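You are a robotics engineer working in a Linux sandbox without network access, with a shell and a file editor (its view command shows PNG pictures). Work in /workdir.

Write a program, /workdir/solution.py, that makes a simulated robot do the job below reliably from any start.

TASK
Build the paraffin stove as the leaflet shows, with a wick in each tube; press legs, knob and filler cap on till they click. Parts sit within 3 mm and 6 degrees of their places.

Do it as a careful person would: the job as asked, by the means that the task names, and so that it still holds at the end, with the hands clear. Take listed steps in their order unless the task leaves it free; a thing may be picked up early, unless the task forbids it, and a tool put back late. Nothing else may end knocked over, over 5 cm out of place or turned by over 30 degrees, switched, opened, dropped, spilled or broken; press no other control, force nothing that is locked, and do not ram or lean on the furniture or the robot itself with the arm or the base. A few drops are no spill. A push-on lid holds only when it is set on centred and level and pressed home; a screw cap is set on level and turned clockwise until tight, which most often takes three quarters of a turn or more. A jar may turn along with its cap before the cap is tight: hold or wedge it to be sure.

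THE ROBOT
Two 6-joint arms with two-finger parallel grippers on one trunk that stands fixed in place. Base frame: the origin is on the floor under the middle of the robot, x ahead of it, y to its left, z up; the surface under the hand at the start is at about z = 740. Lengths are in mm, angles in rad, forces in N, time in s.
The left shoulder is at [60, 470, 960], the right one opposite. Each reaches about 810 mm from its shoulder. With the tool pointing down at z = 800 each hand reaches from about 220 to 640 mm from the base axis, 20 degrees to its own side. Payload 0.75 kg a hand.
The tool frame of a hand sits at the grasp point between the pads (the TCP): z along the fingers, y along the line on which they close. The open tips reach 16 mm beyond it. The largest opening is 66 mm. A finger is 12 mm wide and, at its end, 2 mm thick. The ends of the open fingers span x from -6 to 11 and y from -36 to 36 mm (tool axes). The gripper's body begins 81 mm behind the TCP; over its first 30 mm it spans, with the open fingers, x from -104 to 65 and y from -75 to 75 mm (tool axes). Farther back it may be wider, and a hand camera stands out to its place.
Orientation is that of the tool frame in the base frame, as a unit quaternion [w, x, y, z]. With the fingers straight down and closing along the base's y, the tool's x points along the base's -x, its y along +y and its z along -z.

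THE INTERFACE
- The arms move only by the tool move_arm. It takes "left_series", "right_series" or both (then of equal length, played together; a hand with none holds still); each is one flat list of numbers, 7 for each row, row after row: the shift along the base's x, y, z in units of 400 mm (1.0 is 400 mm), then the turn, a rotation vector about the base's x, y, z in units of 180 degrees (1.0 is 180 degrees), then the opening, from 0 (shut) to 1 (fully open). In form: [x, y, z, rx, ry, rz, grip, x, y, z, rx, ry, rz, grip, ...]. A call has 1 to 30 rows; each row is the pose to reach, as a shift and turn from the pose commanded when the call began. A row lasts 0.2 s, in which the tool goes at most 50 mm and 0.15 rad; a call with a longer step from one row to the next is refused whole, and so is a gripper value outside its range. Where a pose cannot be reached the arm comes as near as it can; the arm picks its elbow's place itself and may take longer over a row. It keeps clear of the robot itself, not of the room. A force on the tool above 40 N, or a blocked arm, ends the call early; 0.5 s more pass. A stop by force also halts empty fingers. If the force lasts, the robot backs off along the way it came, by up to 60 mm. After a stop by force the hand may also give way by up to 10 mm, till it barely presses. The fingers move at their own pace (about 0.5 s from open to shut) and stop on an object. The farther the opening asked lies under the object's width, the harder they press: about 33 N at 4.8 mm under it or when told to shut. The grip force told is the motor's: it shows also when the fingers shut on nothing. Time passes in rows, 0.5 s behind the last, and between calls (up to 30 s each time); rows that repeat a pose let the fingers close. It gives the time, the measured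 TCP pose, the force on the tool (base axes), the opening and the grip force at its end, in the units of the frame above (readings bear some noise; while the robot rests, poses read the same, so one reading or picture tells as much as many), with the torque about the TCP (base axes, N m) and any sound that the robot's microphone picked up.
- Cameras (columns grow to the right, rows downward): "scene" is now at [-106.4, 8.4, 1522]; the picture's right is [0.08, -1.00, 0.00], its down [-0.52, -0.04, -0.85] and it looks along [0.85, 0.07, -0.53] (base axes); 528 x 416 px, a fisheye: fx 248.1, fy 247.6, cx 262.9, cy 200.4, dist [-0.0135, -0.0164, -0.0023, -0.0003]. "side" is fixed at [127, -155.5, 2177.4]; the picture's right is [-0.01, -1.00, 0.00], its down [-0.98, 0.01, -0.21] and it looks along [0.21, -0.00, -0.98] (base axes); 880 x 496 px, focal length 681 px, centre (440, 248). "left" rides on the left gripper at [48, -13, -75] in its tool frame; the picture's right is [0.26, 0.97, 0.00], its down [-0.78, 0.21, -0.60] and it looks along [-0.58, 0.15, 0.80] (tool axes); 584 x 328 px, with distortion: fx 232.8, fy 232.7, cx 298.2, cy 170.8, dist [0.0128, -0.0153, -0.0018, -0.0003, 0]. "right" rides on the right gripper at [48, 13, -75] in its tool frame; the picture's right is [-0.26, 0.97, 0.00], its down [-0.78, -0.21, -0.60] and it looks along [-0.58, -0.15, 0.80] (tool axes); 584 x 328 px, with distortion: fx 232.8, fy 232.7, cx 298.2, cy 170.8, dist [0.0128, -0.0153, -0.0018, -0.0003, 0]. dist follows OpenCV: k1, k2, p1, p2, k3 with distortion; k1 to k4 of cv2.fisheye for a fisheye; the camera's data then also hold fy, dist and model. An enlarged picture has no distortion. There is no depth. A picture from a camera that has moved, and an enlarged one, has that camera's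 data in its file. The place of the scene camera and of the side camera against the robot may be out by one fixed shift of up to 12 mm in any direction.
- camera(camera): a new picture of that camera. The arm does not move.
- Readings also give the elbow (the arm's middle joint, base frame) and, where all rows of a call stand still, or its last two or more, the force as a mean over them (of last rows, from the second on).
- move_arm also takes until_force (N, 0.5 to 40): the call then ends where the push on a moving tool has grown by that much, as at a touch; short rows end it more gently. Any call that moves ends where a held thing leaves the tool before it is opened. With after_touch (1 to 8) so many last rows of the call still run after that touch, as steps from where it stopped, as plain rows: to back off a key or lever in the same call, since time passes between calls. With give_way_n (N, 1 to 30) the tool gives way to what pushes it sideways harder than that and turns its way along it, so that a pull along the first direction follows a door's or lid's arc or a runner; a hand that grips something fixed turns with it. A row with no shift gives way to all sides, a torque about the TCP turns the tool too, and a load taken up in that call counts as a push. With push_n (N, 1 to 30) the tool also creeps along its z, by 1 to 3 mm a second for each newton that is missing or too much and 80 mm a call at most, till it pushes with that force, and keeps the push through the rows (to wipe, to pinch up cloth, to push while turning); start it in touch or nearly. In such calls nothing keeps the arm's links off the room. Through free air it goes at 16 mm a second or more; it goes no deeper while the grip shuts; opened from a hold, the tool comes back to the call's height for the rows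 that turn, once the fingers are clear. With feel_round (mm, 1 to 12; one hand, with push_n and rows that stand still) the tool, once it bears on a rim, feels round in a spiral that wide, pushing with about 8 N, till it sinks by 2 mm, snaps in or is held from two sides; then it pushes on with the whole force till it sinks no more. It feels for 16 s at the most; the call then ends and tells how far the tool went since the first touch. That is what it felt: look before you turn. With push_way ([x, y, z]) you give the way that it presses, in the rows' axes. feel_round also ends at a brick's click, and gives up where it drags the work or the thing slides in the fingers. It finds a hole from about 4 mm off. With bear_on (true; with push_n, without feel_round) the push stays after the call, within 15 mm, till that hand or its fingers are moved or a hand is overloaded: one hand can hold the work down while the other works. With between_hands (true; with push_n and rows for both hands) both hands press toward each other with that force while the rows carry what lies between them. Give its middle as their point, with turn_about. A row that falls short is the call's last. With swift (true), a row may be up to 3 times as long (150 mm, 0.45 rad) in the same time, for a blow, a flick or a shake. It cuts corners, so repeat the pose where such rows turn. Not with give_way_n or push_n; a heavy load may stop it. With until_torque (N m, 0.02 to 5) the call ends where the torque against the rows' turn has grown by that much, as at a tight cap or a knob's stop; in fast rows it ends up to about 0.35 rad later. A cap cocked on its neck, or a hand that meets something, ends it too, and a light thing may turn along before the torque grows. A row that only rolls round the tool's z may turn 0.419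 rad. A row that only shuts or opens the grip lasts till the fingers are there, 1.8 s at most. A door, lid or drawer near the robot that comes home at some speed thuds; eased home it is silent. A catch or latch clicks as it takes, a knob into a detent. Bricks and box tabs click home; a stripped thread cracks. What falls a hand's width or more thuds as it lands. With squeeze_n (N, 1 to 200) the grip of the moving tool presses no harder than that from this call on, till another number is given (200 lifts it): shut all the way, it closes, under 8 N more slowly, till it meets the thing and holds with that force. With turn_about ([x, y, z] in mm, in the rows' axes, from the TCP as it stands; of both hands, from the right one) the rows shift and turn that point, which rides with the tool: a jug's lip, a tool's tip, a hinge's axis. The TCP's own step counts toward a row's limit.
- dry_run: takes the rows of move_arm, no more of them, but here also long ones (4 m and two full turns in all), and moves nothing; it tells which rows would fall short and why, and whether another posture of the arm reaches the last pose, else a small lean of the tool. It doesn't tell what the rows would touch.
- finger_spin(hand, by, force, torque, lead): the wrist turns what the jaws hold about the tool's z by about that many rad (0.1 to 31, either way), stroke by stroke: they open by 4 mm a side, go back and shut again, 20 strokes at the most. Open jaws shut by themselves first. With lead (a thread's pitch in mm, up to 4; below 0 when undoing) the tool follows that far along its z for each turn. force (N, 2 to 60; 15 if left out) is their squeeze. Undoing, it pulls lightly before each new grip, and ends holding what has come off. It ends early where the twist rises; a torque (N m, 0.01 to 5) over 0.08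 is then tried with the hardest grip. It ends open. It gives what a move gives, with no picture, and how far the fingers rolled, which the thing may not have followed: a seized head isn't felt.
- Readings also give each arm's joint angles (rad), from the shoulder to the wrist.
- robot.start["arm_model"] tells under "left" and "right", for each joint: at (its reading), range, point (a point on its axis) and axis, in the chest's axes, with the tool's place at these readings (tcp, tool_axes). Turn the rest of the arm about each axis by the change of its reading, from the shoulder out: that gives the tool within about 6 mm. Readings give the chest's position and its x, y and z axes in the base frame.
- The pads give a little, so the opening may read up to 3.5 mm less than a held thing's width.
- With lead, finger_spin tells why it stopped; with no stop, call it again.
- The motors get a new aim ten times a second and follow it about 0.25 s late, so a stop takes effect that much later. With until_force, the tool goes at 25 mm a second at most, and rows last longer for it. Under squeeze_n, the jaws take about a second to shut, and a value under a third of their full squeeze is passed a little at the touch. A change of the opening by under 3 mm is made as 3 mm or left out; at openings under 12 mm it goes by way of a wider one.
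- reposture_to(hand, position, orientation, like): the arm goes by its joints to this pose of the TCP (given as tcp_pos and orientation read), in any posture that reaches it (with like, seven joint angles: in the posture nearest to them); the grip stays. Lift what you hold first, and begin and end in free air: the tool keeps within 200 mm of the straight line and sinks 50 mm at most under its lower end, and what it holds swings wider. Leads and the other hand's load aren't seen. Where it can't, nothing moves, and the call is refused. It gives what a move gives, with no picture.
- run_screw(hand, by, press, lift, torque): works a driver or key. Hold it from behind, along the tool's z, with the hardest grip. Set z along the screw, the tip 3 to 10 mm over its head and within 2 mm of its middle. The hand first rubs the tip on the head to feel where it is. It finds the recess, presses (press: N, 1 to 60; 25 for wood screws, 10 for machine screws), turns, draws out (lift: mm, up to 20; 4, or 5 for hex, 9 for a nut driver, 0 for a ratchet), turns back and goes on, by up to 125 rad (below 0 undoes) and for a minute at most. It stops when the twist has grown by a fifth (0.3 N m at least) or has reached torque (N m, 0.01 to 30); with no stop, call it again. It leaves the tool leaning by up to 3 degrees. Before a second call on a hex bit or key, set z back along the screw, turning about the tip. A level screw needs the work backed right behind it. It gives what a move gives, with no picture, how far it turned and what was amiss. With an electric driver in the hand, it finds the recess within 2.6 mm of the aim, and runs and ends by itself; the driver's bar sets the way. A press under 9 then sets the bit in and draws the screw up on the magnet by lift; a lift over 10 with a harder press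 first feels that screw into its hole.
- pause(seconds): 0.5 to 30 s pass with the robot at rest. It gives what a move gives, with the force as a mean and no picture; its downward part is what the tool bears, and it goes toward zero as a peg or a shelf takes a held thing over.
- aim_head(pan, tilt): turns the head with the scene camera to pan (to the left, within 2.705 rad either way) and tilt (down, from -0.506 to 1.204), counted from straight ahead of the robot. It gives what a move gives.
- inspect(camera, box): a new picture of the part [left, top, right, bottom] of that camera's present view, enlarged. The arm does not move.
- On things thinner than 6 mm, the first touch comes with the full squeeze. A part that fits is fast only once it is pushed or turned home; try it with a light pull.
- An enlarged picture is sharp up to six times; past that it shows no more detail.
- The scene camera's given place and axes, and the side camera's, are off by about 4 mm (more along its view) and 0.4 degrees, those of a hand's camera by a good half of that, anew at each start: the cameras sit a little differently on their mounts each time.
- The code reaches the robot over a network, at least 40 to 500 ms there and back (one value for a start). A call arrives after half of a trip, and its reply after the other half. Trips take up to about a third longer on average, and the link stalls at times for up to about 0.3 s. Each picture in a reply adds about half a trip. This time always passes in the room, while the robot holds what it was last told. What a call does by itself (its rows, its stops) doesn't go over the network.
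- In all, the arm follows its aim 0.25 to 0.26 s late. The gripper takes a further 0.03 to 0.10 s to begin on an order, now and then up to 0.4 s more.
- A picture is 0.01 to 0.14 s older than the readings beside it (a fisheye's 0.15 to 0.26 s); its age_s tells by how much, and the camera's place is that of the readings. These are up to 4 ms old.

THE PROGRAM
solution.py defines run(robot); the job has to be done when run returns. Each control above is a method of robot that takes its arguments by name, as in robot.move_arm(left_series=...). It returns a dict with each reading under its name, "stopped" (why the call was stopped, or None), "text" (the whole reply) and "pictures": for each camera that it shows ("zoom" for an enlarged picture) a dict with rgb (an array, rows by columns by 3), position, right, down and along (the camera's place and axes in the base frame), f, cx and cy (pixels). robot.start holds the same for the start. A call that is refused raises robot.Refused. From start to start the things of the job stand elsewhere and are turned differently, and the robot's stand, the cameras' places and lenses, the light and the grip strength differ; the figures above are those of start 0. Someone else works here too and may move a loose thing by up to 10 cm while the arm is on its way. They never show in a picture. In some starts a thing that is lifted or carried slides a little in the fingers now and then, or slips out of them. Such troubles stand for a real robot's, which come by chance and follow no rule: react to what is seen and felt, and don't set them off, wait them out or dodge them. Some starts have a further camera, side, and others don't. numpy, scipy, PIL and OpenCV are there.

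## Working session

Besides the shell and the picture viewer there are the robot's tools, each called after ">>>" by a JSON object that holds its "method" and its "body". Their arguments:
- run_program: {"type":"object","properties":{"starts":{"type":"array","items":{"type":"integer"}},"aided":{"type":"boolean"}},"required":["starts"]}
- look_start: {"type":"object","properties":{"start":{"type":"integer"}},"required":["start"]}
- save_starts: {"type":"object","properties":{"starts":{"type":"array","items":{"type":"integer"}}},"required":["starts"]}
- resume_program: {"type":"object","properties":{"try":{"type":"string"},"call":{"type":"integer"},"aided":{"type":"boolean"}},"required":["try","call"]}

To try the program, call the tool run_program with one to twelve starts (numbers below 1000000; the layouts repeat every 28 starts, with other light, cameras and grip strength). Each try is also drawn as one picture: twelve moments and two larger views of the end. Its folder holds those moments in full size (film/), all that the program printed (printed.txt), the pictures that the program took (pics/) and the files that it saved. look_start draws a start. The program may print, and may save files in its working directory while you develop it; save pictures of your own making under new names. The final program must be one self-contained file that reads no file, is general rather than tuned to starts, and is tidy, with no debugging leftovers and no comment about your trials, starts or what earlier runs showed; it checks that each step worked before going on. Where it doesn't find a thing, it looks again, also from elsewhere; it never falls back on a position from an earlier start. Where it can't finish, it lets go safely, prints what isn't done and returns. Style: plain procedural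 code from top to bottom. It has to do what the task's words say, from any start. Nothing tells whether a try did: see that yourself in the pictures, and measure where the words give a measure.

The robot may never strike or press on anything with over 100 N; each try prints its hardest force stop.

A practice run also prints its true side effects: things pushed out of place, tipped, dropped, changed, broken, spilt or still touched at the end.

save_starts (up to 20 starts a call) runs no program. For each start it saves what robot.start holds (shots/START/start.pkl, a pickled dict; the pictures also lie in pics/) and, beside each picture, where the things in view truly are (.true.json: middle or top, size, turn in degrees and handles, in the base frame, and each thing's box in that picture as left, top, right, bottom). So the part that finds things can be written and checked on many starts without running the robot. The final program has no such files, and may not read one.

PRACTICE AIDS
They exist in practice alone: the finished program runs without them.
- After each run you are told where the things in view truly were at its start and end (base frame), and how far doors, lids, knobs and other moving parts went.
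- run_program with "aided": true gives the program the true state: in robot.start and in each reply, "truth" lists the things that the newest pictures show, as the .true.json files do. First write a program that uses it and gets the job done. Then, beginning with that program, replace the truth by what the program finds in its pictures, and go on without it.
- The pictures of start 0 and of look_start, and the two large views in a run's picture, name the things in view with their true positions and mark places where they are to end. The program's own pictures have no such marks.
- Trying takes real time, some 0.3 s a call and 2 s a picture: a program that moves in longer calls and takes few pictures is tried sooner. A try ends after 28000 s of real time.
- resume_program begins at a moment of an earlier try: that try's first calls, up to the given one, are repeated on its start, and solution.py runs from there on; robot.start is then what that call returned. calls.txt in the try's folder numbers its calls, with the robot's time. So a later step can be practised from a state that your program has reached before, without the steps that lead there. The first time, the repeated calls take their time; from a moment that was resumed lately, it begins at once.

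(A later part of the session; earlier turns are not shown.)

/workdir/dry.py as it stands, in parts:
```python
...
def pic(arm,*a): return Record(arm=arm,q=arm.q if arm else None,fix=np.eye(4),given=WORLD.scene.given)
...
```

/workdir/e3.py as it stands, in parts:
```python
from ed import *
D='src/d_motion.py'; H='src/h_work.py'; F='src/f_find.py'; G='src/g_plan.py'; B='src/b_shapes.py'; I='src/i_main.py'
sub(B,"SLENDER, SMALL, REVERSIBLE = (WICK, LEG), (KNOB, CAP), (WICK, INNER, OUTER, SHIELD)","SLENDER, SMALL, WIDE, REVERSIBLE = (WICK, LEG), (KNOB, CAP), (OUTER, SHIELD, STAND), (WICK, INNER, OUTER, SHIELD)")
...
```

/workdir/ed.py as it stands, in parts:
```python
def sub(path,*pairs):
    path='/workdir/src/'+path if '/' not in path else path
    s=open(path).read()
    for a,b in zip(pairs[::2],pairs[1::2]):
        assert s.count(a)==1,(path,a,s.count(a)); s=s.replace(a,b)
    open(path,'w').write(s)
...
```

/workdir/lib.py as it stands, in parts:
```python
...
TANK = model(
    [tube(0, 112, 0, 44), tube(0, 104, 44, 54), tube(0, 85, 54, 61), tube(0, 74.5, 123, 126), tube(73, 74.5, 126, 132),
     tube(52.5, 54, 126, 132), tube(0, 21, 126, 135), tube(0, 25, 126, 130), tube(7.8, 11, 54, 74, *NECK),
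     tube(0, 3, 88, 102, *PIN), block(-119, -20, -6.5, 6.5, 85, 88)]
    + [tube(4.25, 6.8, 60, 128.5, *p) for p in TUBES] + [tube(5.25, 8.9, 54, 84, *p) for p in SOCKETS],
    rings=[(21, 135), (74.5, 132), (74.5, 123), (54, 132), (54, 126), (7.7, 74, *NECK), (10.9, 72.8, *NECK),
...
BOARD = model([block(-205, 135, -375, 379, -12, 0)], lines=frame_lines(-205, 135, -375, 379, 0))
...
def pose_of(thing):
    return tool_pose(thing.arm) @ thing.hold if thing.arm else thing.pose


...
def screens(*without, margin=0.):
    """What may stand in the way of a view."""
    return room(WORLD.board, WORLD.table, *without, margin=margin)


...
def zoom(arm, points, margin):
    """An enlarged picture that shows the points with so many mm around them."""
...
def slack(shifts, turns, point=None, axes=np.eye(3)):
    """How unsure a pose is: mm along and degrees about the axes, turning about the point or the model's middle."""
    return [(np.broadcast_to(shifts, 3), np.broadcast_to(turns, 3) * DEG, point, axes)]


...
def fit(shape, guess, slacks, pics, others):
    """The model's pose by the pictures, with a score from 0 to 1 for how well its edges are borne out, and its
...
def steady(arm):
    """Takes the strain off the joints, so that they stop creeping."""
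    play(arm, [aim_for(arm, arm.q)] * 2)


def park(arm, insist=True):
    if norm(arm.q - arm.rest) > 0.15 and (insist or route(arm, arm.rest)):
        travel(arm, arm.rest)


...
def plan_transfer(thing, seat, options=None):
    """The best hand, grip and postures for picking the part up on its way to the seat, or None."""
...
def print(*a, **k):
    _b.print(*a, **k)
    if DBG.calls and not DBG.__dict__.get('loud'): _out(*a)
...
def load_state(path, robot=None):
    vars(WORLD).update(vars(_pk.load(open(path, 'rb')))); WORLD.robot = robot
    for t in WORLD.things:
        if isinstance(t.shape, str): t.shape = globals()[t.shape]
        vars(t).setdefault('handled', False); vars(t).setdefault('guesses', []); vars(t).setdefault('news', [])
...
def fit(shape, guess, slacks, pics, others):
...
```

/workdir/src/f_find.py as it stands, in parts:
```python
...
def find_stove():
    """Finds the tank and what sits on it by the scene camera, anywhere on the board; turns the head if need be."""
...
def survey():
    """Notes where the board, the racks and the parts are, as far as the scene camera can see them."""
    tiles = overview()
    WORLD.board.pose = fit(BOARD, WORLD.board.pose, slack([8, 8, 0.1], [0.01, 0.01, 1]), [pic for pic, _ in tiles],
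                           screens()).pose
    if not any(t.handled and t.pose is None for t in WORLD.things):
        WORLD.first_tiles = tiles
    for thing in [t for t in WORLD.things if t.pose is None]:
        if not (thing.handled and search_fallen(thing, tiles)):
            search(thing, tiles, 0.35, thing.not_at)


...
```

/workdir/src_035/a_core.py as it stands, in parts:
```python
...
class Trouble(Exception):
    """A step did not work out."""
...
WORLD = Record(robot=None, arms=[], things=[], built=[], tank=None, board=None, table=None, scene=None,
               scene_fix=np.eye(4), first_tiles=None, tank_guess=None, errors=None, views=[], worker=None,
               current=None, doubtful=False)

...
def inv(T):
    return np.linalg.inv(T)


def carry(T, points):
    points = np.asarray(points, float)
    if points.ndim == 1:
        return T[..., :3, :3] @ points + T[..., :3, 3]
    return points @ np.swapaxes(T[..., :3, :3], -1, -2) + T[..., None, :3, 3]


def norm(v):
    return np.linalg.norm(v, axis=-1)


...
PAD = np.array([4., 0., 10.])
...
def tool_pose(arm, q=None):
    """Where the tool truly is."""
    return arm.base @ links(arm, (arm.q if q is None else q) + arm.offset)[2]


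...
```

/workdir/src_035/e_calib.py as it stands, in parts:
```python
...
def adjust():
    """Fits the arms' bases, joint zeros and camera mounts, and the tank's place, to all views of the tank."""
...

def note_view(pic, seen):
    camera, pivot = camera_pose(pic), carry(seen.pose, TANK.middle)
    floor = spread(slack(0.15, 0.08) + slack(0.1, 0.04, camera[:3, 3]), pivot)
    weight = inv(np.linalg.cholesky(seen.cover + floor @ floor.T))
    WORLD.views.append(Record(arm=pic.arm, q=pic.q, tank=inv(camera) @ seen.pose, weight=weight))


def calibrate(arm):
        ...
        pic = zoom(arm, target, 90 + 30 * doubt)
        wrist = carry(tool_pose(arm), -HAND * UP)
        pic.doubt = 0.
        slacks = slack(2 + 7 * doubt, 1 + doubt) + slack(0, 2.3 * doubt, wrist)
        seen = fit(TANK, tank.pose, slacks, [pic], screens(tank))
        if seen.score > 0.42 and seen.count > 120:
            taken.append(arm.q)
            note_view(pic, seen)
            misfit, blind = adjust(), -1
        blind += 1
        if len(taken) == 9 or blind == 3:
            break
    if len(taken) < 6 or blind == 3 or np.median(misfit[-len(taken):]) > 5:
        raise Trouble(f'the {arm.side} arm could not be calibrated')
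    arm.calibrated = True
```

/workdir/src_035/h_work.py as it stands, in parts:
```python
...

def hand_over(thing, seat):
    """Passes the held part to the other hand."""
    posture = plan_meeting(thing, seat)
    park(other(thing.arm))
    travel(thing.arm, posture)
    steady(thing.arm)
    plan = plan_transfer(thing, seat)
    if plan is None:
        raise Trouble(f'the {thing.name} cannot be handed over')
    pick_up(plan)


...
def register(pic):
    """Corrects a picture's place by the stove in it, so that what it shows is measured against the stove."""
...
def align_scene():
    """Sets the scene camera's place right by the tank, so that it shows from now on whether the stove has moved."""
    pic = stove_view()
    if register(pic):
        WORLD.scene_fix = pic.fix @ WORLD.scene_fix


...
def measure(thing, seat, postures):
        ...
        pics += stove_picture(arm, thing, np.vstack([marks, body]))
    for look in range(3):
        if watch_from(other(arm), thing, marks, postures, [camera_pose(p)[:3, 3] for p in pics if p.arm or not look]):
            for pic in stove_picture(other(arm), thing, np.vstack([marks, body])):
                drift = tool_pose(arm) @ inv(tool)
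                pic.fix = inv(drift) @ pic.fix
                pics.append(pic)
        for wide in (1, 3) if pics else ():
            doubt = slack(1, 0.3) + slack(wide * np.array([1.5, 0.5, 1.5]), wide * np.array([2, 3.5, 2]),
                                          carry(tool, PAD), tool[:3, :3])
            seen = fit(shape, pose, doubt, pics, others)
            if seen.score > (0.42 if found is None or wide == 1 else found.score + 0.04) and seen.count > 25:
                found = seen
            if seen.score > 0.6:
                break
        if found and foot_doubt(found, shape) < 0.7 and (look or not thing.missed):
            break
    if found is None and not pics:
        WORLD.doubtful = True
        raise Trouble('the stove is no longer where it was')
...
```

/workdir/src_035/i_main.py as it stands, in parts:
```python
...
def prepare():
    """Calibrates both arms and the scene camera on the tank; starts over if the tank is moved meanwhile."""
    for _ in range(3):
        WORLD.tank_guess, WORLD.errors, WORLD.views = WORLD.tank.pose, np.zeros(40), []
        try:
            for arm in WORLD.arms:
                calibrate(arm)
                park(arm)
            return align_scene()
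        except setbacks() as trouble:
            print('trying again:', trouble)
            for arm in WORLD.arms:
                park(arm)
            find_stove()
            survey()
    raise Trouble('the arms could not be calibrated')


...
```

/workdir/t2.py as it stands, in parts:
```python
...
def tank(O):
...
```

```bash
cd /workdir; cat ed.py; python3 - <<'E'
from ed import *
sub('e_calib.py', """            misfit, blind = adjust(), -1
        blind += 1
""", """            misfit, blind = adjust(), -1
        if norm((tank.pose - WORLD.tank_guess)[:3, 3]) > 32:
            raise Trouble('the tank has been moved')
        blind += 1
""")
sub('i_main.py', """        WORLD.tank_guess, WORLD.errors, WORLD.views = WORLD.tank.pose, np.zeros(40), []
        try:
""", """        WORLD.tank_guess = WORLD.tank.pose
        try:
""", """                park(arm)
            find_stove()
""", """                park(arm)
            forget_calibration()
            find_stove()
""")
sub('e_calib.py', """def note_view(""", '''def forget_calibration():
    """Takes back all corrections, also those of the scene camera and of the things' places."""
    WORLD.errors, WORLD.views = np.zeros(40), []
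    adjust()
    for arm in WORLD.arms:
        arm.calibrated = False


def note_view(''')
sub('a_core.py', "errors=None, views=[], worker=None,\n               current=None,", "errors=np.zeros(40), views=[],\n               worker=None, current=None,")
sub('h_work.py', """    if register(pic):
        WORLD.scene_fix = pic.fix @ WORLD.scene_fix
""", """    if not register(pic) or norm(carry(pic.fix @ WORLD.tank.pose - WORLD.tank.pose, TANK.middle)) > 7:
        raise Trouble('the tank has been moved')
    WORLD.scene_fix = pic.fix @ WORLD.scene_fix
""", '''def hand_over(thing, seat):
    """Passes the held part to the other hand."""
''', '''def play_in(tool, wide):
    """How far a held part may have moved in the fingers: so many times the usual."""
    return slack(1, 0.3) + slack(wide * np.array([1.5, 0.5, 1.5]), wide * np.array([2, 3.5, 2]), carry(tool, PAD),
                                 tool[:3, :3])


def check_hold(thing):
    """Finds how a wide part hangs in the fingers, by the scene camera and the hand's own."""
    tool, pose = tool_pose(thing.arm), pose_of(thing)
    pics = [zoom(arm, carry(pose, thing.shape.beads), 25) for arm in (None, thing.arm)]
    pics[0].doubt = 2.5
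    fits = [fit(thing.shape, pose, play_in(tool, wide), pics, screens(thing)) for wide in (1, 3, 3, 5)]
    seen = max(fits, key=lambda s: s.score * s.count / (s.count + 30))
    if seen.score > 0.4 and seen.count > 60:
        thing.hold = inv(tool) @ seen.pose


def hand_over(thing, seat):
    """Passes the held part to the other hand."""
''', """    steady(thing.arm)
    plan = plan_transfer(thing, seat)
""", """    steady(thing.arm)
    check_hold(thing)
    plan = plan_transfer(thing, seat)
""", """            doubt = slack(1, 0.3) + slack(wide * np.array([1.5, 0.5, 1.5]), wide * np.array([2, 3.5, 2]),
                                          carry(tool, PAD), tool[:3, :3])
            seen = fit(shape, pose, doubt, pics, others)
""", """            seen = fit(shape, pose, play_in(tool, wide), pics, others)
""")
sub('f_find.py', """    WORLD.board.pose = fit(BOARD, WORLD.board.pose, slack([8, 8, 0.1], [0.01, 0.01, 1]), [pic for pic, _ in tiles],
                           screens()).pose
""", """    fits = [fit(BOARD, WORLD.board.pose, slack([wide, wide, 0.1], [0.01, 0.01, 1]), [pic for pic, _ in tiles], screens())
            for wide in (8, 50)]
    WORLD.board.pose = WORLD.table.pose = max(fits, key=lambda s: s.score).pose
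""")
E
awk 'length>120{print FILENAME": "FNR}' src/[a-z]_*.py; grep -n "hand_over\|WIDE" src/[a-z]_*.py; sed -n 1,40p dry2.py
```

```text
def sub(path,*pairs):
    path='/workdir/src/'+path if '/' not in path else path
    s=open(path).read()
    for a,b in zip(pairs[::2],pairs[1::2]):
        assert s.count(a)==1,(path,a,s.count(a)); s=s.replace(a,b)
    open(path,'w').write(s)
def swap(path,start,end,new):
    path='/workdir/src/'+path if '/' not in path else path
    s=open(path).read(); a=s.index(start); b=s.index(end,a+1) if end else len(s)
    open(path,'w').write(s[:a]+new+s[b:])
src/f_find.py: 259
src/b_shapes.py:69:SLENDER, SMALL, WIDE, REVERSIBLE = (WICK, LEG), (KNOB, CAP), (OUTER, SHIELD, STAND), (WICK, INNER, OUTER, SHIELD)
src/h_work.py:132:def hand_over(thing, seat):
src/i_main.py:74:    if best is None or best.merit < (-8.5 if thing.shape in WIDE else -12):
src/i_main.py:76:        plan, step = plan_offer(thing, seat) if thing.shape in WIDE else None, hand_over
src/i_main.py:118:    detour = detour or (hand_over if thing.shape is STAND else set_down)
# carries: how high and how far off the table; optionally each unpressed part is mis-seated once
import dry,sys,os,time
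from dry import *
S=Record(pts=[])
def hop(arm,q,splits=2,f=lib.hop):
    if arm.load:
        path=np.linspace(arm.q,q,40); P=np.array([carry(tool_pose(arm,p)@arm.load.hold,arm.load.shape.middle) for p in path])
        S.pts+=[(*(p-WORLD.board.pose[:3,3]),l,arm.load.shape is WICK) for p,l in zip(P[1:],norm(np.diff(P,axis=0)))]
    return f(arm,q,splits)
lib.hop=hop
done=set()
def seated(t,seat,f=lib.seated):
    if os.environ.get('MIS') and t.name not in done:
        done.add(t.name); a=RNG.uniform(0,7); T=nearest_seat(t,seat); N.note.append('MIS')
        t.pose=shift(0,0,25)@T if t.shape is WICK else shift(polar(4,a,3))@twist(np.r_[0,0,0,polar(3/t.shape.radius,a-np.pi/2)],T[:3,3])@T
        return False
    return f(t,seat)
lib.seated=seated
def work_free(a,f=lib.work_free):
    r=f(a); N.note.append(f'FREE{r}'); return r
lib.work_free=work_free
lib.ATTEMPTS=6
for s in map(int,sys.argv[1:]):
    setup(s,int(os.environ.get('SEED',0))); t0=time.time(); N.hops=N.plays=0; out=[]; S.pts=[]; done.clear()
    for t in WORLD.things: t.examined=True
    for name,nom in STEPS[:int(os.environ.get('N',99))]:
        N.note=[]
        try: lib.install(name,nom)
        except Trouble as e: out.append(name[:5]+" FAILED "+" ".join(N.note)[:190]); break
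        if len(N.note)>1: out.append(name[:2]+':'+' '.join(N.note))
    P=np.array(S.pts); L=P[:,3]
    print(s,f'{time.time()-t0:.0f}s hops {N.hops} carry {L.sum():.0f} meanh {L@P[:,2]/L.sum():.0f} >350: {L[P[:,2]>350].sum():.0f} >450: {L[P[:,2]>450].sum():.0f} edge: {L[P[:,0]<-190].sum():.0f} off: {L[P[:,0]<-240].sum():.0f} far: {L[P[:,0]>165].sum():.0f} wick {L[P[:,4]>0].sum():.0f}',' '.join(out),flush=True)
```

```bash
cd /workdir; python3 - <<'E'
from ed import *
sub('f_find.py', """    fits = [fit(BOARD, WORLD.board.pose, slack([wide, wide, 0.1], [0.01, 0.01, 1]), [pic for pic, _ in tiles], screens())
            for wide in (8, 50)]
""", """    pics = [pic for pic, _ in tiles]
    fits = [fit(BOARD, WORLD.board.pose, slack([wide, wide, 0.1], [0.01, 0.01, 1]), pics, screens()) for wide in (8, 50)]
""")
E
awk 'length>120{print FILENAME": "FNR" "length}' src/[a-z]_*.py; cat dry.py | cut -c1-220; ls -t *.txt; cut -c1-260 d1.txt d2.txt | head -40
```

```text
src/f_find.py: 260 121
import lib,sys,time,json,glob,os
from lib import *
DBG.quiet=True
N=Record(hops=0,plays=0,note=[])
def reposture(arm,aim): arm.q=arm.aim=np.array(aim); N.hops+=1; return {'stopped':None}
def play(arm,aims,**k):
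    arm.q=arm.aim=np.array(aims[-1]); N.plays+=1; arm.width=arm.grip*66 if arm.grip else N.width
    return {'stopped':None}
lib.reposture,lib.play=reposture,play
lib.aim_for=lambda arm,q,way=None:q
lib.learn_drag=lambda *a:None
lib.refit=lambda t,p:True
lib.follow_stove=lambda:None
def pic(arm,*a): return Record(arm=arm,q=arm.q if arm else None,fix=np.eye(4),given=WORLD.scene.given)
lib.zoom=pic
lib.stove_picture=lambda arm,*a:[pic(arm)]
def fit(shape,guess,d,pics,o): return Record(pose=guess,score=.8,count=99,cover=np.eye(6)*(1e-6 if len(pics)>1 else 1))
lib.fit=fit
def press(a,t,h,f): t.fast=len(f)>3; return t.fast
lib.press=press
def release(a,f=lib.release):
    t=a.load; f(a)
    if t.arm: N.note.append('HANDED'); return
    if t.shape is WICK and t.pose[2,3]>800: t.pose=shift(0,0,-8)@t.pose
    else: t.pose=shift(0,0,2)@t.pose
lib.release=release
def pick_up(p,f=lib.pick_up):
    N.width=p.width-1.5 if p.width>3 else 3; N.note.append(f'{p.arm.side[0]}{p.merit:.0f}'+(f'(t{np.arccos(-p.grip[2,2])/DEG:.0f}{"u" if p.grip[2,0]>0 else "d"}h{carry(p.grip, PAD)[2]:.0f})' if os.environ.get('V') else '
lib.pick_up=pick_up
def watch_from(*a,f=lib.watch_from):
    r=f(*a)
    if not r: N.note.append('BLIND')
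    return r
lib.watch_from=watch_from
def set_down(*a,f=lib.set_down): N.note.append('STOPOVER'); f(*a)
lib.set_down=set_down
lib.print=lambda *a:N.note.append('['+' '.join(map(str,a))+']')
lib.ATTEMPTS=4
def tamp(*a,f=lib.tamp): N.width=0; f(*a)
lib.tamp=tamp
def named(n): return [t for t in WORLD.things if t.name == n]
def layout(s):
    d={}
    for f in glob.glob(f'shots/{s}/pics/*.true.json'):
        for t in json.load(open(f))['things']: d[t['name']]=np.array(t['centre'][:2])
    return d
import pickle; BLOBS=pickle.load(open("dev/blobs.pkl","rb"))
def setup(s,seed=0):
    known=os.path.exists(f'dev/survey{s}.state'); rng=np.random.default_rng(s+100*seed)
    load_state('runs/013_start11/found.state'); arms,scene,fix=WORLD.arms,WORLD.scene,WORLD.scene_fix
    load_state(f'dev/survey{s if known else 11}.state'); WORLD.arms,WORLD.scene,WORLD.scene_fix=arms,scene,fix
    scene.fix=np.eye(4)
    for a in arms: a.q=a.aim=a.rest; a.bearing=False; a.retreat=None; a.load=None; a.grip=1.; a.width=66.
    for t in WORLD.things: vars(t).update(missed=False,failures=0,detours=0,home=None,examined=True,fast=False,tumbled=t.shape is KNOB)
    WORLD.robot=Record(Refused=KeyError); WORLD.built=[WORLD.tank]; WORLD.doubtful=False; WORLD.current=WORLD.worker=None
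    d=layout(s); C=shift(d['stove tank'][0]+3,d['stove tank'][1],752)@inv(WORLD.tank.pose)
    for t in WORLD.things:
        if t.pose is not None: t.pose=C@t.pose
        if not known and t.name in d and t.shape in (INNER,OUTER,SHIELD,SPREADER): t.pose=shift(*d[t.name],752)
    for t in named('filler cap')+named('knob'):
        if not known or t.pose is None or seed:
            t.pose=None; v,xy,_=BLOBS[s][t.shape is KNOB]; real=-240<=xy[0]<-110 and v>.145
            for k in range(9999):
                ways=stances(t.shape); p=xy+[6,0]+rng.normal(0,3+k/10,2) if real else (rng.uniform(-215,-110),rng.uniform(-300,170))
                P=WORLD.board.pose@shift(*p,0 if p[0]>-205 else -12)@(spin(2,rng.uniform(0,7))@ways[2] if t.shape is KNOB else ways[0])
                if distance(carry(P,t.shape.beads),room(t,WORLD.table)).min()>-.5 and distance(carry(P,t.shape.beads),room(t,WORLD.board,WORLD.table)).min()>1: t.pose=P; break
if __name__=='__main__':
  for s in map(int,sys.argv[1:]):
    setup(s,int(os.environ.get('SEED',0))); P0=[carry(t.pose,t.shape.middle) for t in named("filler cap")+named("knob")]; t0=time.time(); N.hops=N.plays=0; out=[]
    for name,nom in STEPS[:int(os.environ.get('N',99))]:
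        N.note=[]
        try: lib.install(name,nom)
        except Trouble as e: out.append(name[:5]+" FAILED "+" ".join(N.note)[:90]); break
        out.append(name[:2]+':'+' '.join(N.note))
    N.note=[]; lib.clear_away(); out+=N.note
    print(s,*[carry(inv(WORLD.tank.pose),p)[:2].astype(int) for p in P0],f'{time.time()-t0:.0f}s hops {N.hops} plays {N.plays}',' '.join(out),flush=True)
o1.txt
o2.txt
d1.txt
d2.txt
dry1.txt
dry2.txt
18 [-173   34] [-192 -100] 298s hops 95 plays 168 fi:r-10 kn:r-4 wi:l-3 wi:l-2 wi:l-3 wi:l-1 wi:l-2 wi:l-1 wi:l-2 wi:l-1 in:r-2 outer FAILED r1 STOPOVER r3 STOPOVER r4 STOPOVER r6 STOPOVER
8 [-177 -132] [-194    6] 74s hops 139 plays 216 fi:r-8 kn:r-8 wi:l-2 wi:l-1 wi:l-2 wi:l-1 wi:l-1 wi:l-1 wi:l-1 wi:l-2 in:r-0 ou:r-6 wi:r-4 fl:r-1 le:l-7 le:l1 le:r-0 po:l-8
26 [-160  -65] [-179  -14] 66s hops 140 plays 221 fi:r-8 kn:r-6 wi:l-6 wi:l-2 wi:l-4 wi:l-1 wi:l-3 wi:l-1 wi:l-2 wi:l-1 in:r-0 ou:r-5 wi:r-4 fl:r-1 le:r-8 le:l-0 le:r0 po:l-0 r-0 HANDED
10 [-115 -205] [-176  -12] 8s hops 5 plays 4 fille FAILED [trying again: the filler cap cannot be gripped where it is] [trying again: the filler cap
12 [-182  -59] [-218  -15] 228s hops 148 plays 232 fi:r-3 kn:r-4 STOPOVER r-4 wi:l-6 wi:l-2 wi:l-5 wi:l-1 wi:l-3 wi:l-1 wi:l-2 wi:l-1 in:r0 ou:r-2 wi:r-3 fl:r0 le:r-3 le:l-0 le:r0 po:l-0 r-2 HANDED
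23 [-220  149] [-142   -1] 11s hops 12 plays 4 fille FAILED [trying again: the filler cap cannot be gripped where it is] [trying again: the filler cap
```

```bash
cd /workdir; python3 - <<'E'
from ed import *
sub('f_find.py', """    fits = [fit(BOARD, WORLD.board.pose, slack([wide, wide, 0.1], [0.01, 0.01, 1]), pics, screens()) for wide in (8, 50)]
""", """    fits = [fit(BOARD, WORLD.board.pose, slack([far, far, 0.1], [0.01, 0.01, 1]), pics, screens()) for far in (8, 50)]
""")
E
awk 'length>120{print FILENAME": "FNR" "length}' src/[a-z]_*.py; ./build.sh dev/full.py; cat > t67.py <<'E'
import lib,glob
from lib import *
load_state('runs/030_start52/'+sorted(glob.glob('runs/030_start52/s0_*.state'))[0].split('/')[-1])
print(WORLD.tank.pose[:3,3],WORLD.scene_fix[:3,3],WORLD.tank_guess[:3,3],WORLD.arms[0].offset)
forget_calibration()
print(WORLD.tank.pose[:3,3],WORLD.scene_fix,WORLD.arms[0].offset, WORLD.errors.max())
E
python3 t67.py
```

```text
[534.15  -8.44 751.86] [-6.21 -7.75 -4.63] [540.28   2.77 755.62] [ 0.01  0.   -0.   -0.07 -0.02 -0.02]
[540.28   2.77 755.62] [[ 1.    0.    0.   -0.08]
 [-0.    1.    0.   -0.42]
 [-0.   -0.    1.   -0.87]
 [ 0.    0.    0.    1.  ]] [0. 0. 0. 0. 0. 0.] 0.0
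```

>>> {"method": "run_program", "body": {"starts": [134,139,140,152,166]}}

```text
start 134: the program ran to its end; ended at 1118 s after 764 calls; force stops 0; side effects: none; picture: runs/036_start134/film.png
truly, at the start (base frame, mm): stove tank middle [490.0, -99.0, 819.0], turned -90.0 degrees; glass fibre wick middle [325.0, 234.0, 793.0], turned -90.0 degrees; glass fibre wick middle [326.0, 198.0, 793.0], turned -90.0 degrees; glass fibre wick middle [326.0, 162.0, 793.0], turned -90.0 degrees; glass fibre wick middle [326.0, 126.0, 793.0], turned -90.0 degrees; glass fibre wick middle [370.0, 235.0, 793.0], turned -90.0 degrees; glass fibre wick middle [371.0, 199.0, 793.0], turned -90.0 degrees; glass fibre wick middle [371.0, 163.0, 793.0], turned -90.0 degrees; glass fibre wick middle [371.0, 127.0, 793.0], turned -90.0 degrees; inner sleeve middle [424.0, -275.0, 794.0], turned -90.0 degrees; outer sleeve middle [399.0, -507.0, 793.0], turned 135.0 degrees; wind shield middle [559.0, -364.0, 798.0], turned -175.0 degrees; flame spreader middle [334.0, -301.0, 766.0], turned -90.0 degrees; pot stand middle [516.0, 156.0, 775.0], turned -90.0 degrees; stove leg middle [326.0, 74.0, 840.0], turned -90.0 degrees; stove leg middle [327.0, 34.0, 840.0], turned -90.0 degrees
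truly, at the end (base frame, mm): stove tank middle [492.0, -100.0, 819.0], turned -89.0 degrees; glass fibre wick middle [510.0, -136.0, 855.0], turned -33.0 degrees; glass fibre wick middle [480.0, -136.0, 855.0], turned -79.0 degrees; glass fibre wick middle [460.0, -115.0, 855.0], turned -64.0 degrees; glass fibre wick middle [530.0, -115.0, 855.0], turned -120.0 degrees; glass fibre wick middle [530.0, -86.0, 855.0], turned -53.0 degrees; glass fibre wick middle [510.0, -65.0, 855.0], turned -101.0 degrees; glass fibre wick middle [479.0, -64.0, 855.0], turned -48.0 degrees; glass fibre wick middle [458.0, -86.0, 855.0], turned -45.0 degrees; inner sleeve middle [494.0, -100.0, 920.0], turned -59.0 degrees; outer sleeve middle [496.0, -99.0, 923.0], turned -160.0 degrees; wind shield middle [495.0, -100.0, 924.0], turned -144.0 degrees; flame spreader middle [494.0, -100.0, 969.0], turned -132.0 degrees; pot stand middle [496.0, -101.0, 991.0], turned -89.0 degrees; stove leg middle [450.0, -24.0, 903.0], turned -80.0 degrees; stove leg middle [451.0, -177.0, 903.0], turned -124.0 degrees
trying again: the flame spreader has slipped out of the fingers
trying again: the pot stand has slipped out of the fingers
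trying again: the pot stand lies otherwise than it seemed
the stove is built

start 139: the program ran to its end; ended at 357 s after 183 calls; force stops 0; side effects: none; picture: runs/036_start139/film.png
truly, at the start (base frame, mm): stove tank middle [486.0, 44.0, 819.0], turned -91.0 degrees; glass fibre wick middle [332.0, 383.0, 793.0], turned -91.0 degrees; glass fibre wick middle [331.0, 347.0, 793.0], turned -91.0 degrees; glass fibre wick middle [330.0, 311.0, 793.0], turned -91.0 degrees; glass fibre wick middle [329.0, 275.0, 793.0], turned -91.0 degrees; glass fibre wick middle [377.0, 382.0, 793.0], turned -91.0 degrees; glass fibre wick middle [376.0, 346.0, 793.0], turned -91.0 degrees; glass fibre wick middle [375.0, 310.0, 793.0], turned -91.0 degrees; glass fibre wick middle [374.0, 274.0, 793.0], turned -91.0 degrees; inner sleeve middle [415.0, -129.0, 794.0], turned -91.0 degrees; outer sleeve middle [383.0, -317.0, 797.0], turned -176.0 degrees; wind shield middle [600.0, -212.0, 798.0], turned -61.0 degrees; flame spreader middle [325.0, -152.0, 766.0], turned -91.0 degrees; pot stand middle [520.0, 299.0, 775.0], turned -91.0 degrees; stove leg middle [328.0, 223.0, 840.0], turned -91.0 degrees; stove leg middle [327.0, 183.0, 840.0], turned -91.0 degrees
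truly, at the end (base frame, mm): stove tank middle [486.0, 44.0, 819.0], turned -91.0 degrees; glass fibre wick middle [332.0, 383.0, 793.0], turned -91.0 degrees; glass fibre wick middle [331.0, 347.0, 793.0], turned -91.0 degrees; glass fibre wick middle [330.0, 311.0, 793.0], turned -91.0 degrees; glass fibre wick middle [329.0, 275.0, 793.0], turned -91.0 degrees; glass fibre wick middle [377.0, 382.0, 793.0], turned -91.0 degrees; glass fibre wick middle [376.0, 346.0, 793.0], turned -91.0 degrees; glass fibre wick middle [375.0, 310.0, 793.0], turned -91.0 degrees; glass fibre wick middle [374.0, 274.0, 793.0], turned -91.0 degrees; inner sleeve middle [415.0, -129.0, 794.0], turned -91.0 degrees; outer sleeve middle [383.0, -317.0, 797.0], turned -176.0 degrees; wind shield middle [600.0, -212.0, 798.0], turned -61.0 degrees; flame spreader middle [325.0, -152.0, 766.0], turned -91.0 degrees; pot stand middle [520.0, 299.0, 775.0], turned -91.0 degrees; stove leg middle [328.0, 223.0, 840.0], turned -91.0 degrees; stove leg middle [327.0, 183.0, 840.0], turned -91.0 degrees
trying again: the knob cannot be gripped where it is
trying again: the knob cannot be gripped where it is
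trying again: the knob cannot be gripped where it is
trying again: the knob cannot be gripped where it is
trying again: the knob cannot be gripped where it is
trying again: the knob cannot be gripped where it is
trying again: the knob cannot be gripped where it is
trying again: the knob cannot be gripped where it is
trying again: the knob cannot be gripped where it is
trying again: the knob cannot be gripped where it is
trying again: the knob cannot be gripped where it is
trying again: the knob cannot be gripped where it is
stopped: the knob could not be fitted; not fitted: knob, wick, wick, wick, wick, wick, wick, wick, wick, inner sleeve, outer sleeve, wind shield, flame spreader, leg, leg, leg, pot stand

start 140: the program ran to its end; ended at 1086 s after 729 calls; force stops 0; side effects: none; picture: runs/036_start140/film.png
truly, at the start (base frame, mm): stove tank middle [482.0, -171.0, 819.0], turned -90.0 degrees; glass fibre wick middle [320.0, 164.0, 793.0], turned -90.0 degrees; glass fibre wick middle [320.0, 128.0, 793.0], turned -90.0 degrees; glass fibre wick middle [320.0, 92.0, 793.0], turned -90.0 degrees; glass fibre wick middle [320.0, 56.0, 793.0], turned -90.0 degrees; glass fibre wick middle [365.0, 164.0, 793.0], turned -90.0 degrees; glass fibre wick middle [365.0, 128.0, 793.0], turned -90.0 degrees; glass fibre wick middle [365.0, 92.0, 793.0], turned -90.0 degrees; glass fibre wick middle [365.0, 56.0, 793.0], turned -90.0 degrees; inner sleeve middle [415.0, -346.0, 794.0], turned -90.0 degrees; outer sleeve middle [398.0, -492.0, 797.0], turned 93.0 degrees; wind shield middle [579.0, -466.0, 798.0], turned 98.0 degrees; flame spreader middle [325.0, -371.0, 766.0], turned -90.0 degrees; pot stand middle [510.0, 84.0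, 775.0], turned -90.0 degrees; stove leg middle [320.0, 4.0, 840.0], turned -90.0 degrees; stove leg middle [320.0, -36.0, 840.0], turned -90.0 degrees
truly, at the end (base frame, mm): stove tank middle [482.0, -171.0, 819.0], turned -90.0 degrees; glass fibre wick middle [470.0, -135.0, 855.0], turned -166.0 degrees; glass fibre wick middle [500.0, -206.0, 855.0], turned -171.0 degrees; glass fibre wick middle [521.0, -156.0, 855.0], turned -109.0 degrees; glass fibre wick middle [521.0, -185.0, 855.0], turned -120.0 degrees; glass fibre wick middle [449.0, -185.0, 855.0], turned -144.0 degrees; glass fibre wick middle [471.0, -206.0, 855.0], turned -133.0 degrees; glass fibre wick middle [450.0, -156.0, 855.0], turned -109.0 degrees; glass fibre wick middle [501.0, -135.0, 855.0], turned -155.0 degrees; inner sleeve middle [485.0, -171.0, 920.0], turned -75.0 degrees; outer sleeve middle [486.0, -170.0, 923.0], turned 122.0 degrees; wind shield middle [486.0, -170.0, 924.0], turned 127.0 degrees; flame spreader middle [486.0, -172.0, 969.0], turned -60.0 degrees; pot stand middle [485.0, -172.0, 991.0], turned 150.0 degrees; stove leg middle [441.0, -247.0, 903.0], turned -117.0 degrees; stove leg middle [441.0, -95.0, 903.0], turned -101.0 degrees
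trying again: the wick is no longer where it was
trying again: the wick lies otherwise than it seemed
trying again: the leg has slipped out of the fingers
the stove is built

start 152: the program ran to its end; ended at 1087 s after 756 calls; force stops 0; side effects: none; picture: runs/036_start152/film.png
truly, at the start (base frame, mm): stove tank middle [485.0, -63.0, 819.0], turned -89.0 degrees; glass fibre wick middle [314.0, 267.0, 793.0], turned -89.0 degrees; glass fibre wick middle [315.0, 231.0, 793.0], turned -89.0 degrees; glass fibre wick middle [316.0, 195.0, 793.0], turned -89.0 degrees; glass fibre wick middle [317.0, 159.0, 793.0], turned -89.0 degrees; glass fibre wick middle [359.0, 269.0, 793.0], turned -89.0 degrees; glass fibre wick middle [360.0, 233.0, 793.0], turned -89.0 degrees; glass fibre wick middle [361.0, 197.0, 793.0], turned -89.0 degrees; glass fibre wick middle [362.0, 161.0, 793.0], turned -89.0 degrees; inner sleeve middle [422.0, -240.0, 794.0], turned -89.0 degrees; outer sleeve middle [440.0, -398.0, 797.0], turned 117.0 degrees; wind shield middle [637.0, -292.0, 797.0], turned 82.0 degrees; flame spreader middle [289.0, -279.0, 766.0], turned -64.0 degrees; pot stand middle [506.0, 192.0, 775.0], turned -89.0 degrees; stove leg middle [318.0, 107.0, 840.0], turned -89.0 degrees; stove leg middle [319.0, 67.0, 840.0], turned -89.0 degrees
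truly, at the end (base frame, mm): stove tank middle [483.0, -64.0, 819.0], turned -88.0 degrees; glass fibre wick middle [502.0, -99.0, 855.0], turned -74.0 degrees; glass fibre wick middle [472.0, -100.0, 855.0], turned -66.0 degrees; glass fibre wick middle [451.0, -79.0, 855.0], turned -56.0 degrees; glass fibre wick middle [522.0, -77.0, 855.0], turned -112.0 degrees; glass fibre wick middle [521.0, -48.0, 855.0], turned -133.0 degrees; glass fibre wick middle [499.0, -28.0, 855.0], turned -69.0 degrees; glass fibre wick middle [470.0, -29.0, 855.0], turned -77.0 degrees; glass fibre wick middle [449.0, -50.0, 855.0], turned -48.0 degrees; inner sleeve middle [486.0, -63.0, 920.0], turned -58.0 degrees; outer sleeve middle [486.0, -62.0, 923.0], turned -179.0 degrees; wind shield middle [486.0, -64.0, 924.0], turned 125.0 degrees; flame spreader middle [487.0, -63.0, 969.0], turned -95.0 degrees; pot stand middle [487.0, -63.0, 991.0], turned -88.0 degrees; stove leg middle [439.0, 11.0, 903.0], turned -68.0 degrees; stove leg middle [445.0, -141.0, 903.0], turned -124.0 degrees
trying again: the wind shield has slipped out of the fingers
trying again: the fingers missed the wind shield
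the stove is built

start 166: the program ran to its end; ended at 1165 s after 786 calls; force stops 0; side effects: none; picture: runs/036_start166/film.png
truly, at the start (base frame, mm): stove tank middle [530.0, -20.0, 819.0], turned -90.0 degrees; glass fibre wick middle [368.0, 315.0, 793.0], turned -90.0 degrees; glass fibre wick middle [368.0, 279.0, 793.0], turned -90.0 degrees; glass fibre wick middle [368.0, 243.0, 793.0], turned -90.0 degrees; glass fibre wick middle [368.0, 207.0, 793.0], turned -90.0 degrees; glass fibre wick middle [413.0, 315.0, 793.0], turned -90.0 degrees; glass fibre wick middle [413.0, 279.0, 793.0], turned -90.0 degrees; glass fibre wick middle [413.0, 243.0, 793.0], turned -90.0 degrees; glass fibre wick middle [413.0, 207.0, 793.0], turned -90.0 degrees; inner sleeve middle [463.0, -195.0, 794.0], turned -90.0 degrees; outer sleeve middle [361.0, -398.0, 794.0], turned 89.0 degrees; wind shield middle [653.0, -285.0, 798.0], turned 128.0 degrees; flame spreader middle [319.0, -279.0, 763.0], turned -94.0 degrees; pot stand middle [558.0, 235.0, 775.0], turned -90.0 degrees; stove leg middle [368.0, 155.0, 840.0], turned -90.0 degrees; stove leg middle [368.0, 115.0, 840.0], turned -90.0 degrees
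truly, at the end (base frame, mm): stove tank middle [529.0, -18.0, 819.0], turned -89.0 degrees; glass fibre wick middle [566.0, -3.0, 855.0], turned -74.0 degrees; glass fibre wick middle [547.0, 17.0, 855.0], turned -80.0 degrees; glass fibre wick middle [516.0, 18.0, 855.0], turned -81.0 degrees; glass fibre wick middle [495.0, -4.0, 855.0], turned -116.0 degrees; glass fibre wick middle [568.0, -33.0, 855.0], turned -60.0 degrees; glass fibre wick middle [547.0, -54.0, 855.0], turned -62.0 degrees; glass fibre wick middle [518.0, -54.0, 855.0], turned -54.0 degrees; glass fibre wick middle [495.0, -33.0, 855.0], turned -44.0 degrees; inner sleeve middle [531.0, -17.0, 920.0], turned -105.0 degrees; outer sleeve middle [531.0, -20.0, 923.0], turned -179.0 degrees; wind shield middle [531.0, -19.0, 924.0], turned 140.0 degrees; flame spreader middle [531.0, -17.0, 969.0], turned 162.0 degrees; pot stand middle [531.0, -19.0, 991.0], turned -89.0 degrees; stove leg middle [487.0, 58.0, 903.0], turned -66.0 degrees; stove leg middle [488.0, -95.0, 903.0], turned -111.0 degrees
trying again: the flame spreader was not found
trying again: the fingers missed the leg
the stove is built
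```

```bash
cd /workdir; grep -v "fit[0-9]* TANK" runs/036_start139/say.txt | cut -c1-170 | tail -70; ls runs/036_start139/*.state
```

```text
[175]   fit562 KNOB [175] sc 0.40 n 134 [-1.54  3.72 -6.14] [ 4.6   6.16 -2.79]
[175]   fit563 KNOB [175] sc 0.40 n 137 [-1.44  3.65 -5.18] [  3.57   6.94 -12.14]
[175]   fit564 KNOB [175] sc 0.41 n 135 [-1.82  3.8  -6.25] [  2.49   7.83 -19.89]
[175]   fit565 KNOB [175] sc 0.39 n 141 [2.39 2.9  4.16] [0.99 6.95 6.51]
[175]   fit566 KNOB [175] sc 0.59 n 138 [-2.58 -2.64 -0.35] [-2.18  1.71  1.15]
[175]   fit567 KNOB [175] sc 0.39 n 141 [2.39 2.92 4.17] [-0.    6.99 -1.55]
[175]   fit568 KNOB [175] sc 0.39 n 140 [2.39 2.9  4.21] [ -1.17   6.94 -11.06]
[175]   fit569 KNOB [175] sc 0.40 n 136 [ 1.59  3.74 -2.3 ] [ -2.34   6.76 -20.56]
[175]   fit570 KNOB [175] sc 0.60 n 139 [-2.44 -2.66 -0.1 ] [-0.87  1.6  22.82]
[175]   fit571 KNOB [175] sc 0.59 n 138 [-2.46 -2.66  0.08] [-1.08  1.37 13.75]
[175]   fit572 KNOB [175] sc 0.60 n 136 [-2.55 -2.64 -0.86] [-1.2   1.09  3.87]
[175]   fit573 KNOB [175] sc 0.54 n 136 [-0.75 -0.09 -1.14] [-0.56  0.36 -4.79]
[175]   fit574 KNOB [175] sc 0.60 n 139 [-2.47 -2.66 -0.24] [ -1.6    0.68 -15.4 ]
[175]   fit575 KNOB [175] sc 0.59 n 139 [-2.47 -2.66  0.07] [ -1.72   0.42 -24.39]
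[175]   fit576 KNOB [175] sc 0.17 n 148 [ 1.58 -6.18 13.41] [ 7.9  -0.56  1.32]
[175]   fit577 KNOB [175] sc 0.15 n 139 [-1.56 -0.07  2.4 ] [ 7.03  0.68 -7.41]
[175]   fit578 KNOB [175] sc 0.03 n 119 [ 2.82 -1.79 -6.79] [ -1.82  -0.49 -17.27]
[175]   fit579 KNOB [175] sc 0.24 n 125 [ 3.47 -4.1  -5.71] [-19.46  -8.91 -22.47]
[175]   fit580 KNOB [175] sc 0.14 n 128 [ 1.57  7.76 12.2 ] [-17.3  -11.73 -32.34]
[175]   fit581 KNOB [175] sc 0.32 n 121 [-0.65  3.14  1.7 ] [5.26 5.02 7.2 ]
[175]   fit582 KNOB [175] sc 0.31 n 124 [-0.89  3.21  1.5 ] [ 4.87  6.52 -0.94]
[175]   fit583 KNOB [175] sc 0.32 n 121 [-0.61  3.1   2.29] [  3.34   6.5  -11.59]
[175]   fit584 KNOB [175] sc 0.31 n 119 [-0.88  3.21  1.56] [  2.44   7.65 -19.92]
[175]   fit585 KNOB [175] sc 0.23 n 119 [ 1.98  3.24 -2.88] [0.97 6.79 2.01]
trying again: the knob cannot be gripped where it is
[179]   fit586 KNOB [179] sc 0.71 n 124 [ 0.43 -0.73  0.6 ] [-1.74  1.33 -1.8 ]
[179]   fit587 KNOB [179] sc 0.30 n 124 [ 1.04  0.25 -3.73] [-16.45  16.58  -0.  ]
[179]   fit588 KNOB [179] sc 0.24 n 73 [-0.63  3.24  0.58] [  7.34 -10.11  -0.  ]
[179]   fit589 KNOB [179] sc 0.26 n 112 [ 5.88  3.83 -4.54] [ 0.   -1.76 -1.47]
[179]   fit590 KNOB [179] sc 0.25 n 112 [ 5.85  3.6  -3.72] [  0.29  -1.74 -10.95]
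[179]   fit591 KNOB [179] sc 0.16 n 118 [-2.34  0.08 -2.22] [-1.34  3.86 14.17]
[179]   fit592 KNOB [179] sc 0.69 n 106 [ 1.01  0.08 -1.33] [ 2.63 -4.81 21.83]
[179]   fit593 KNOB [179] sc 0.74 n 89 [ 0.87 -0.16 -0.7 ] [ 1.57 -2.   12.44]
[179]   fit594 KNOB [179] sc 0.72 n 90 [ 0.89 -0.15 -0.74] [ 1.99 -1.81  2.97]
[179]   fit595 KNOB [179] sc 0.71 n 124 [ 0.59 -0.78  1.62] [-2.21  1.42 -5.46]
[179]   fit596 KNOB [179] sc 0.72 n 124 [ 0.47 -0.72  1.24] [ -2.57   1.1  -15.95]
[179]   fit597 KNOB [179] sc 0.72 n 124 [ 0.46 -0.72  1.14] [ -2.77   0.67 -25.6 ]
[179]   fit598 KNOB [179] sc 0.26 n 120 [-0.05 -0.19 -7.16] [ -2.18   0.15 -31.51]
[179]   fit599 KNOB [179] sc 0.19 n 124 [-2.82 -2.07  6.3 ] [-0.   -0.   -5.51]
[179]   fit600 KNOB [179] sc 0.15 n 124 [ 1.21 -2.57 -0.21] [ -3.71  -1.   -33.18]
[179]   fit601 KNOB [179] sc 0.14 n 130 [-2.42  0.9   2.72] [-2.74 -1.26 27.7 ]
[179]   fit602 KNOB [179] sc 0.51 n 120 [-3.26 -0.96 -0.12] [ 1.17  0.79 17.67]
[179]   fit603 KNOB [179] sc 0.51 n 120 [-3.31 -0.99 -1.23] [1.   0.96 8.19]
[179]   fit604 KNOB [179] sc 0.51 n 120 [-3.31 -0.99 -1.24] [ 0.83  1.11 -1.39]
[179]   fit605 KNOB [179] sc 0.52 n 120 [-3.38 -1.05 -1.96] [  0.63   1.23 -10.9 ]
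[179]   fit606 KNOB [179] sc 0.35 n 126 [2.5  2.16 7.81] [-0.56 -1.75 16.23]
[179]   fit607 KNOB [179] sc 0.35 n 126 [2.49 2.01 8.21] [-0.26 -1.84  6.71]
[179]   fit608 KNOB [179] sc 0.60 n 112 [-1.44 -2.97 -0.66] [-1.98  1.52 -1.2 ]
[179]   fit609 KNOB [179] sc 0.35 n 126 [2.47 2.04 8.58] [-0.   -1.84 -1.49]
[179]   fit610 KNOB [179] sc 0.22 n 108 [-1.81  4.2  -6.03] [-1.14  6.79 -9.95]
[179]   fit611 KNOB [179] sc 0.29 n 116 [-1.34 -1.28 -8.65] [-6.11 17.66 32.34]
[179]   fit612 KNOB [179] sc 0.60 n 124 [-0.75 -2.17  1.04] [ 2.41 -4.42 21.79]
[179]   fit613 KNOB [179] sc 0.67 n 87 [-1.12 -2.47 -1.53] [ 1.66 -2.11 12.15]
[179]   fit614 KNOB [179] sc 0.68 n 86 [-1.15 -2.54 -1.27] [ 1.3  -1.18  2.77]
[179]   fit615 KNOB [179] sc 0.66 n 87 [-1.1  -2.46 -1.54] [ 2.46 -1.58 -6.95]
[179]   fit616 KNOB [179] sc 0.60 n 112 [-1.43 -2.97 -0.46] [ -2.93   1.25 -15.88]
[179]   fit617 KNOB [179] sc 0.65 n 94 [-1.27 -2.8  -0.42] [ -1.16   0.28 -25.45]
[179]   fit618 KNOB [179] sc 0.07 n 134 [ 6.48 -3.48  2.15] [15.66 -1.11  1.22]
[179]   fit619 KNOB [179] sc 0.26 n 119 [ 5.64 -2.8   4.25] [-22.04  -2.12  -8.14]
[179]   fit620 KNOB [179] sc 0.18 n 128 [ 5.07 -3.29  0.01] [ 10.56   2.84 -16.03]
[179]   fit621 KNOB [179] sc 0.34 n 106 [-3.68 -0.94 -4.13] [-1.34 -0.61 26.47]
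[179]   fit622 KNOB [179] sc 0.40 n 106 [-3.2  -1.02  0.51] [ 0.96  0.65 16.49]
[179]   fit623 KNOB [179] sc 0.40 n 110 [-3.22 -0.99  0.99] [1.2  1.15 7.43]
[179]   fit624 KNOB [179] sc 0.40 n 109 [-3.49 -1.1  -4.17] [ 0.96  1.28 -1.82]
[179]   fit625 KNOB [179] sc 0.40 n 106 [-3.11 -1.05  1.2 ] [  0.51   1.   -12.82]
[179]   fit626 KNOB [179] sc 0.40 n 108 [-3.57 -1.12 -5.67] [  0.49   1.55 -20.83]
[179]   fit627 KNOB [179] sc 0.06 n 94 [-7.16  4.14  1.08] [  0.81   5.7  -34.9 ]
trying again: the knob cannot be gripped where it is
stopped: the knob could not be fitted; not fitted: knob, wick, wick, wick, wick, wick, wick, wick, wick, inner sleeve, outer sleeve, wind shield, flame spreader, leg, leg
[183] real time 478.83 {'reposture_to': 189, 'aim_head': 1, 'camera': 1, 'inspect': 28, 'move_arm': 62} fits 44.2
runs/036_start139/b_14.state
runs/036_start139/s0_97.state
runs/036_start139/s1_127.state
```

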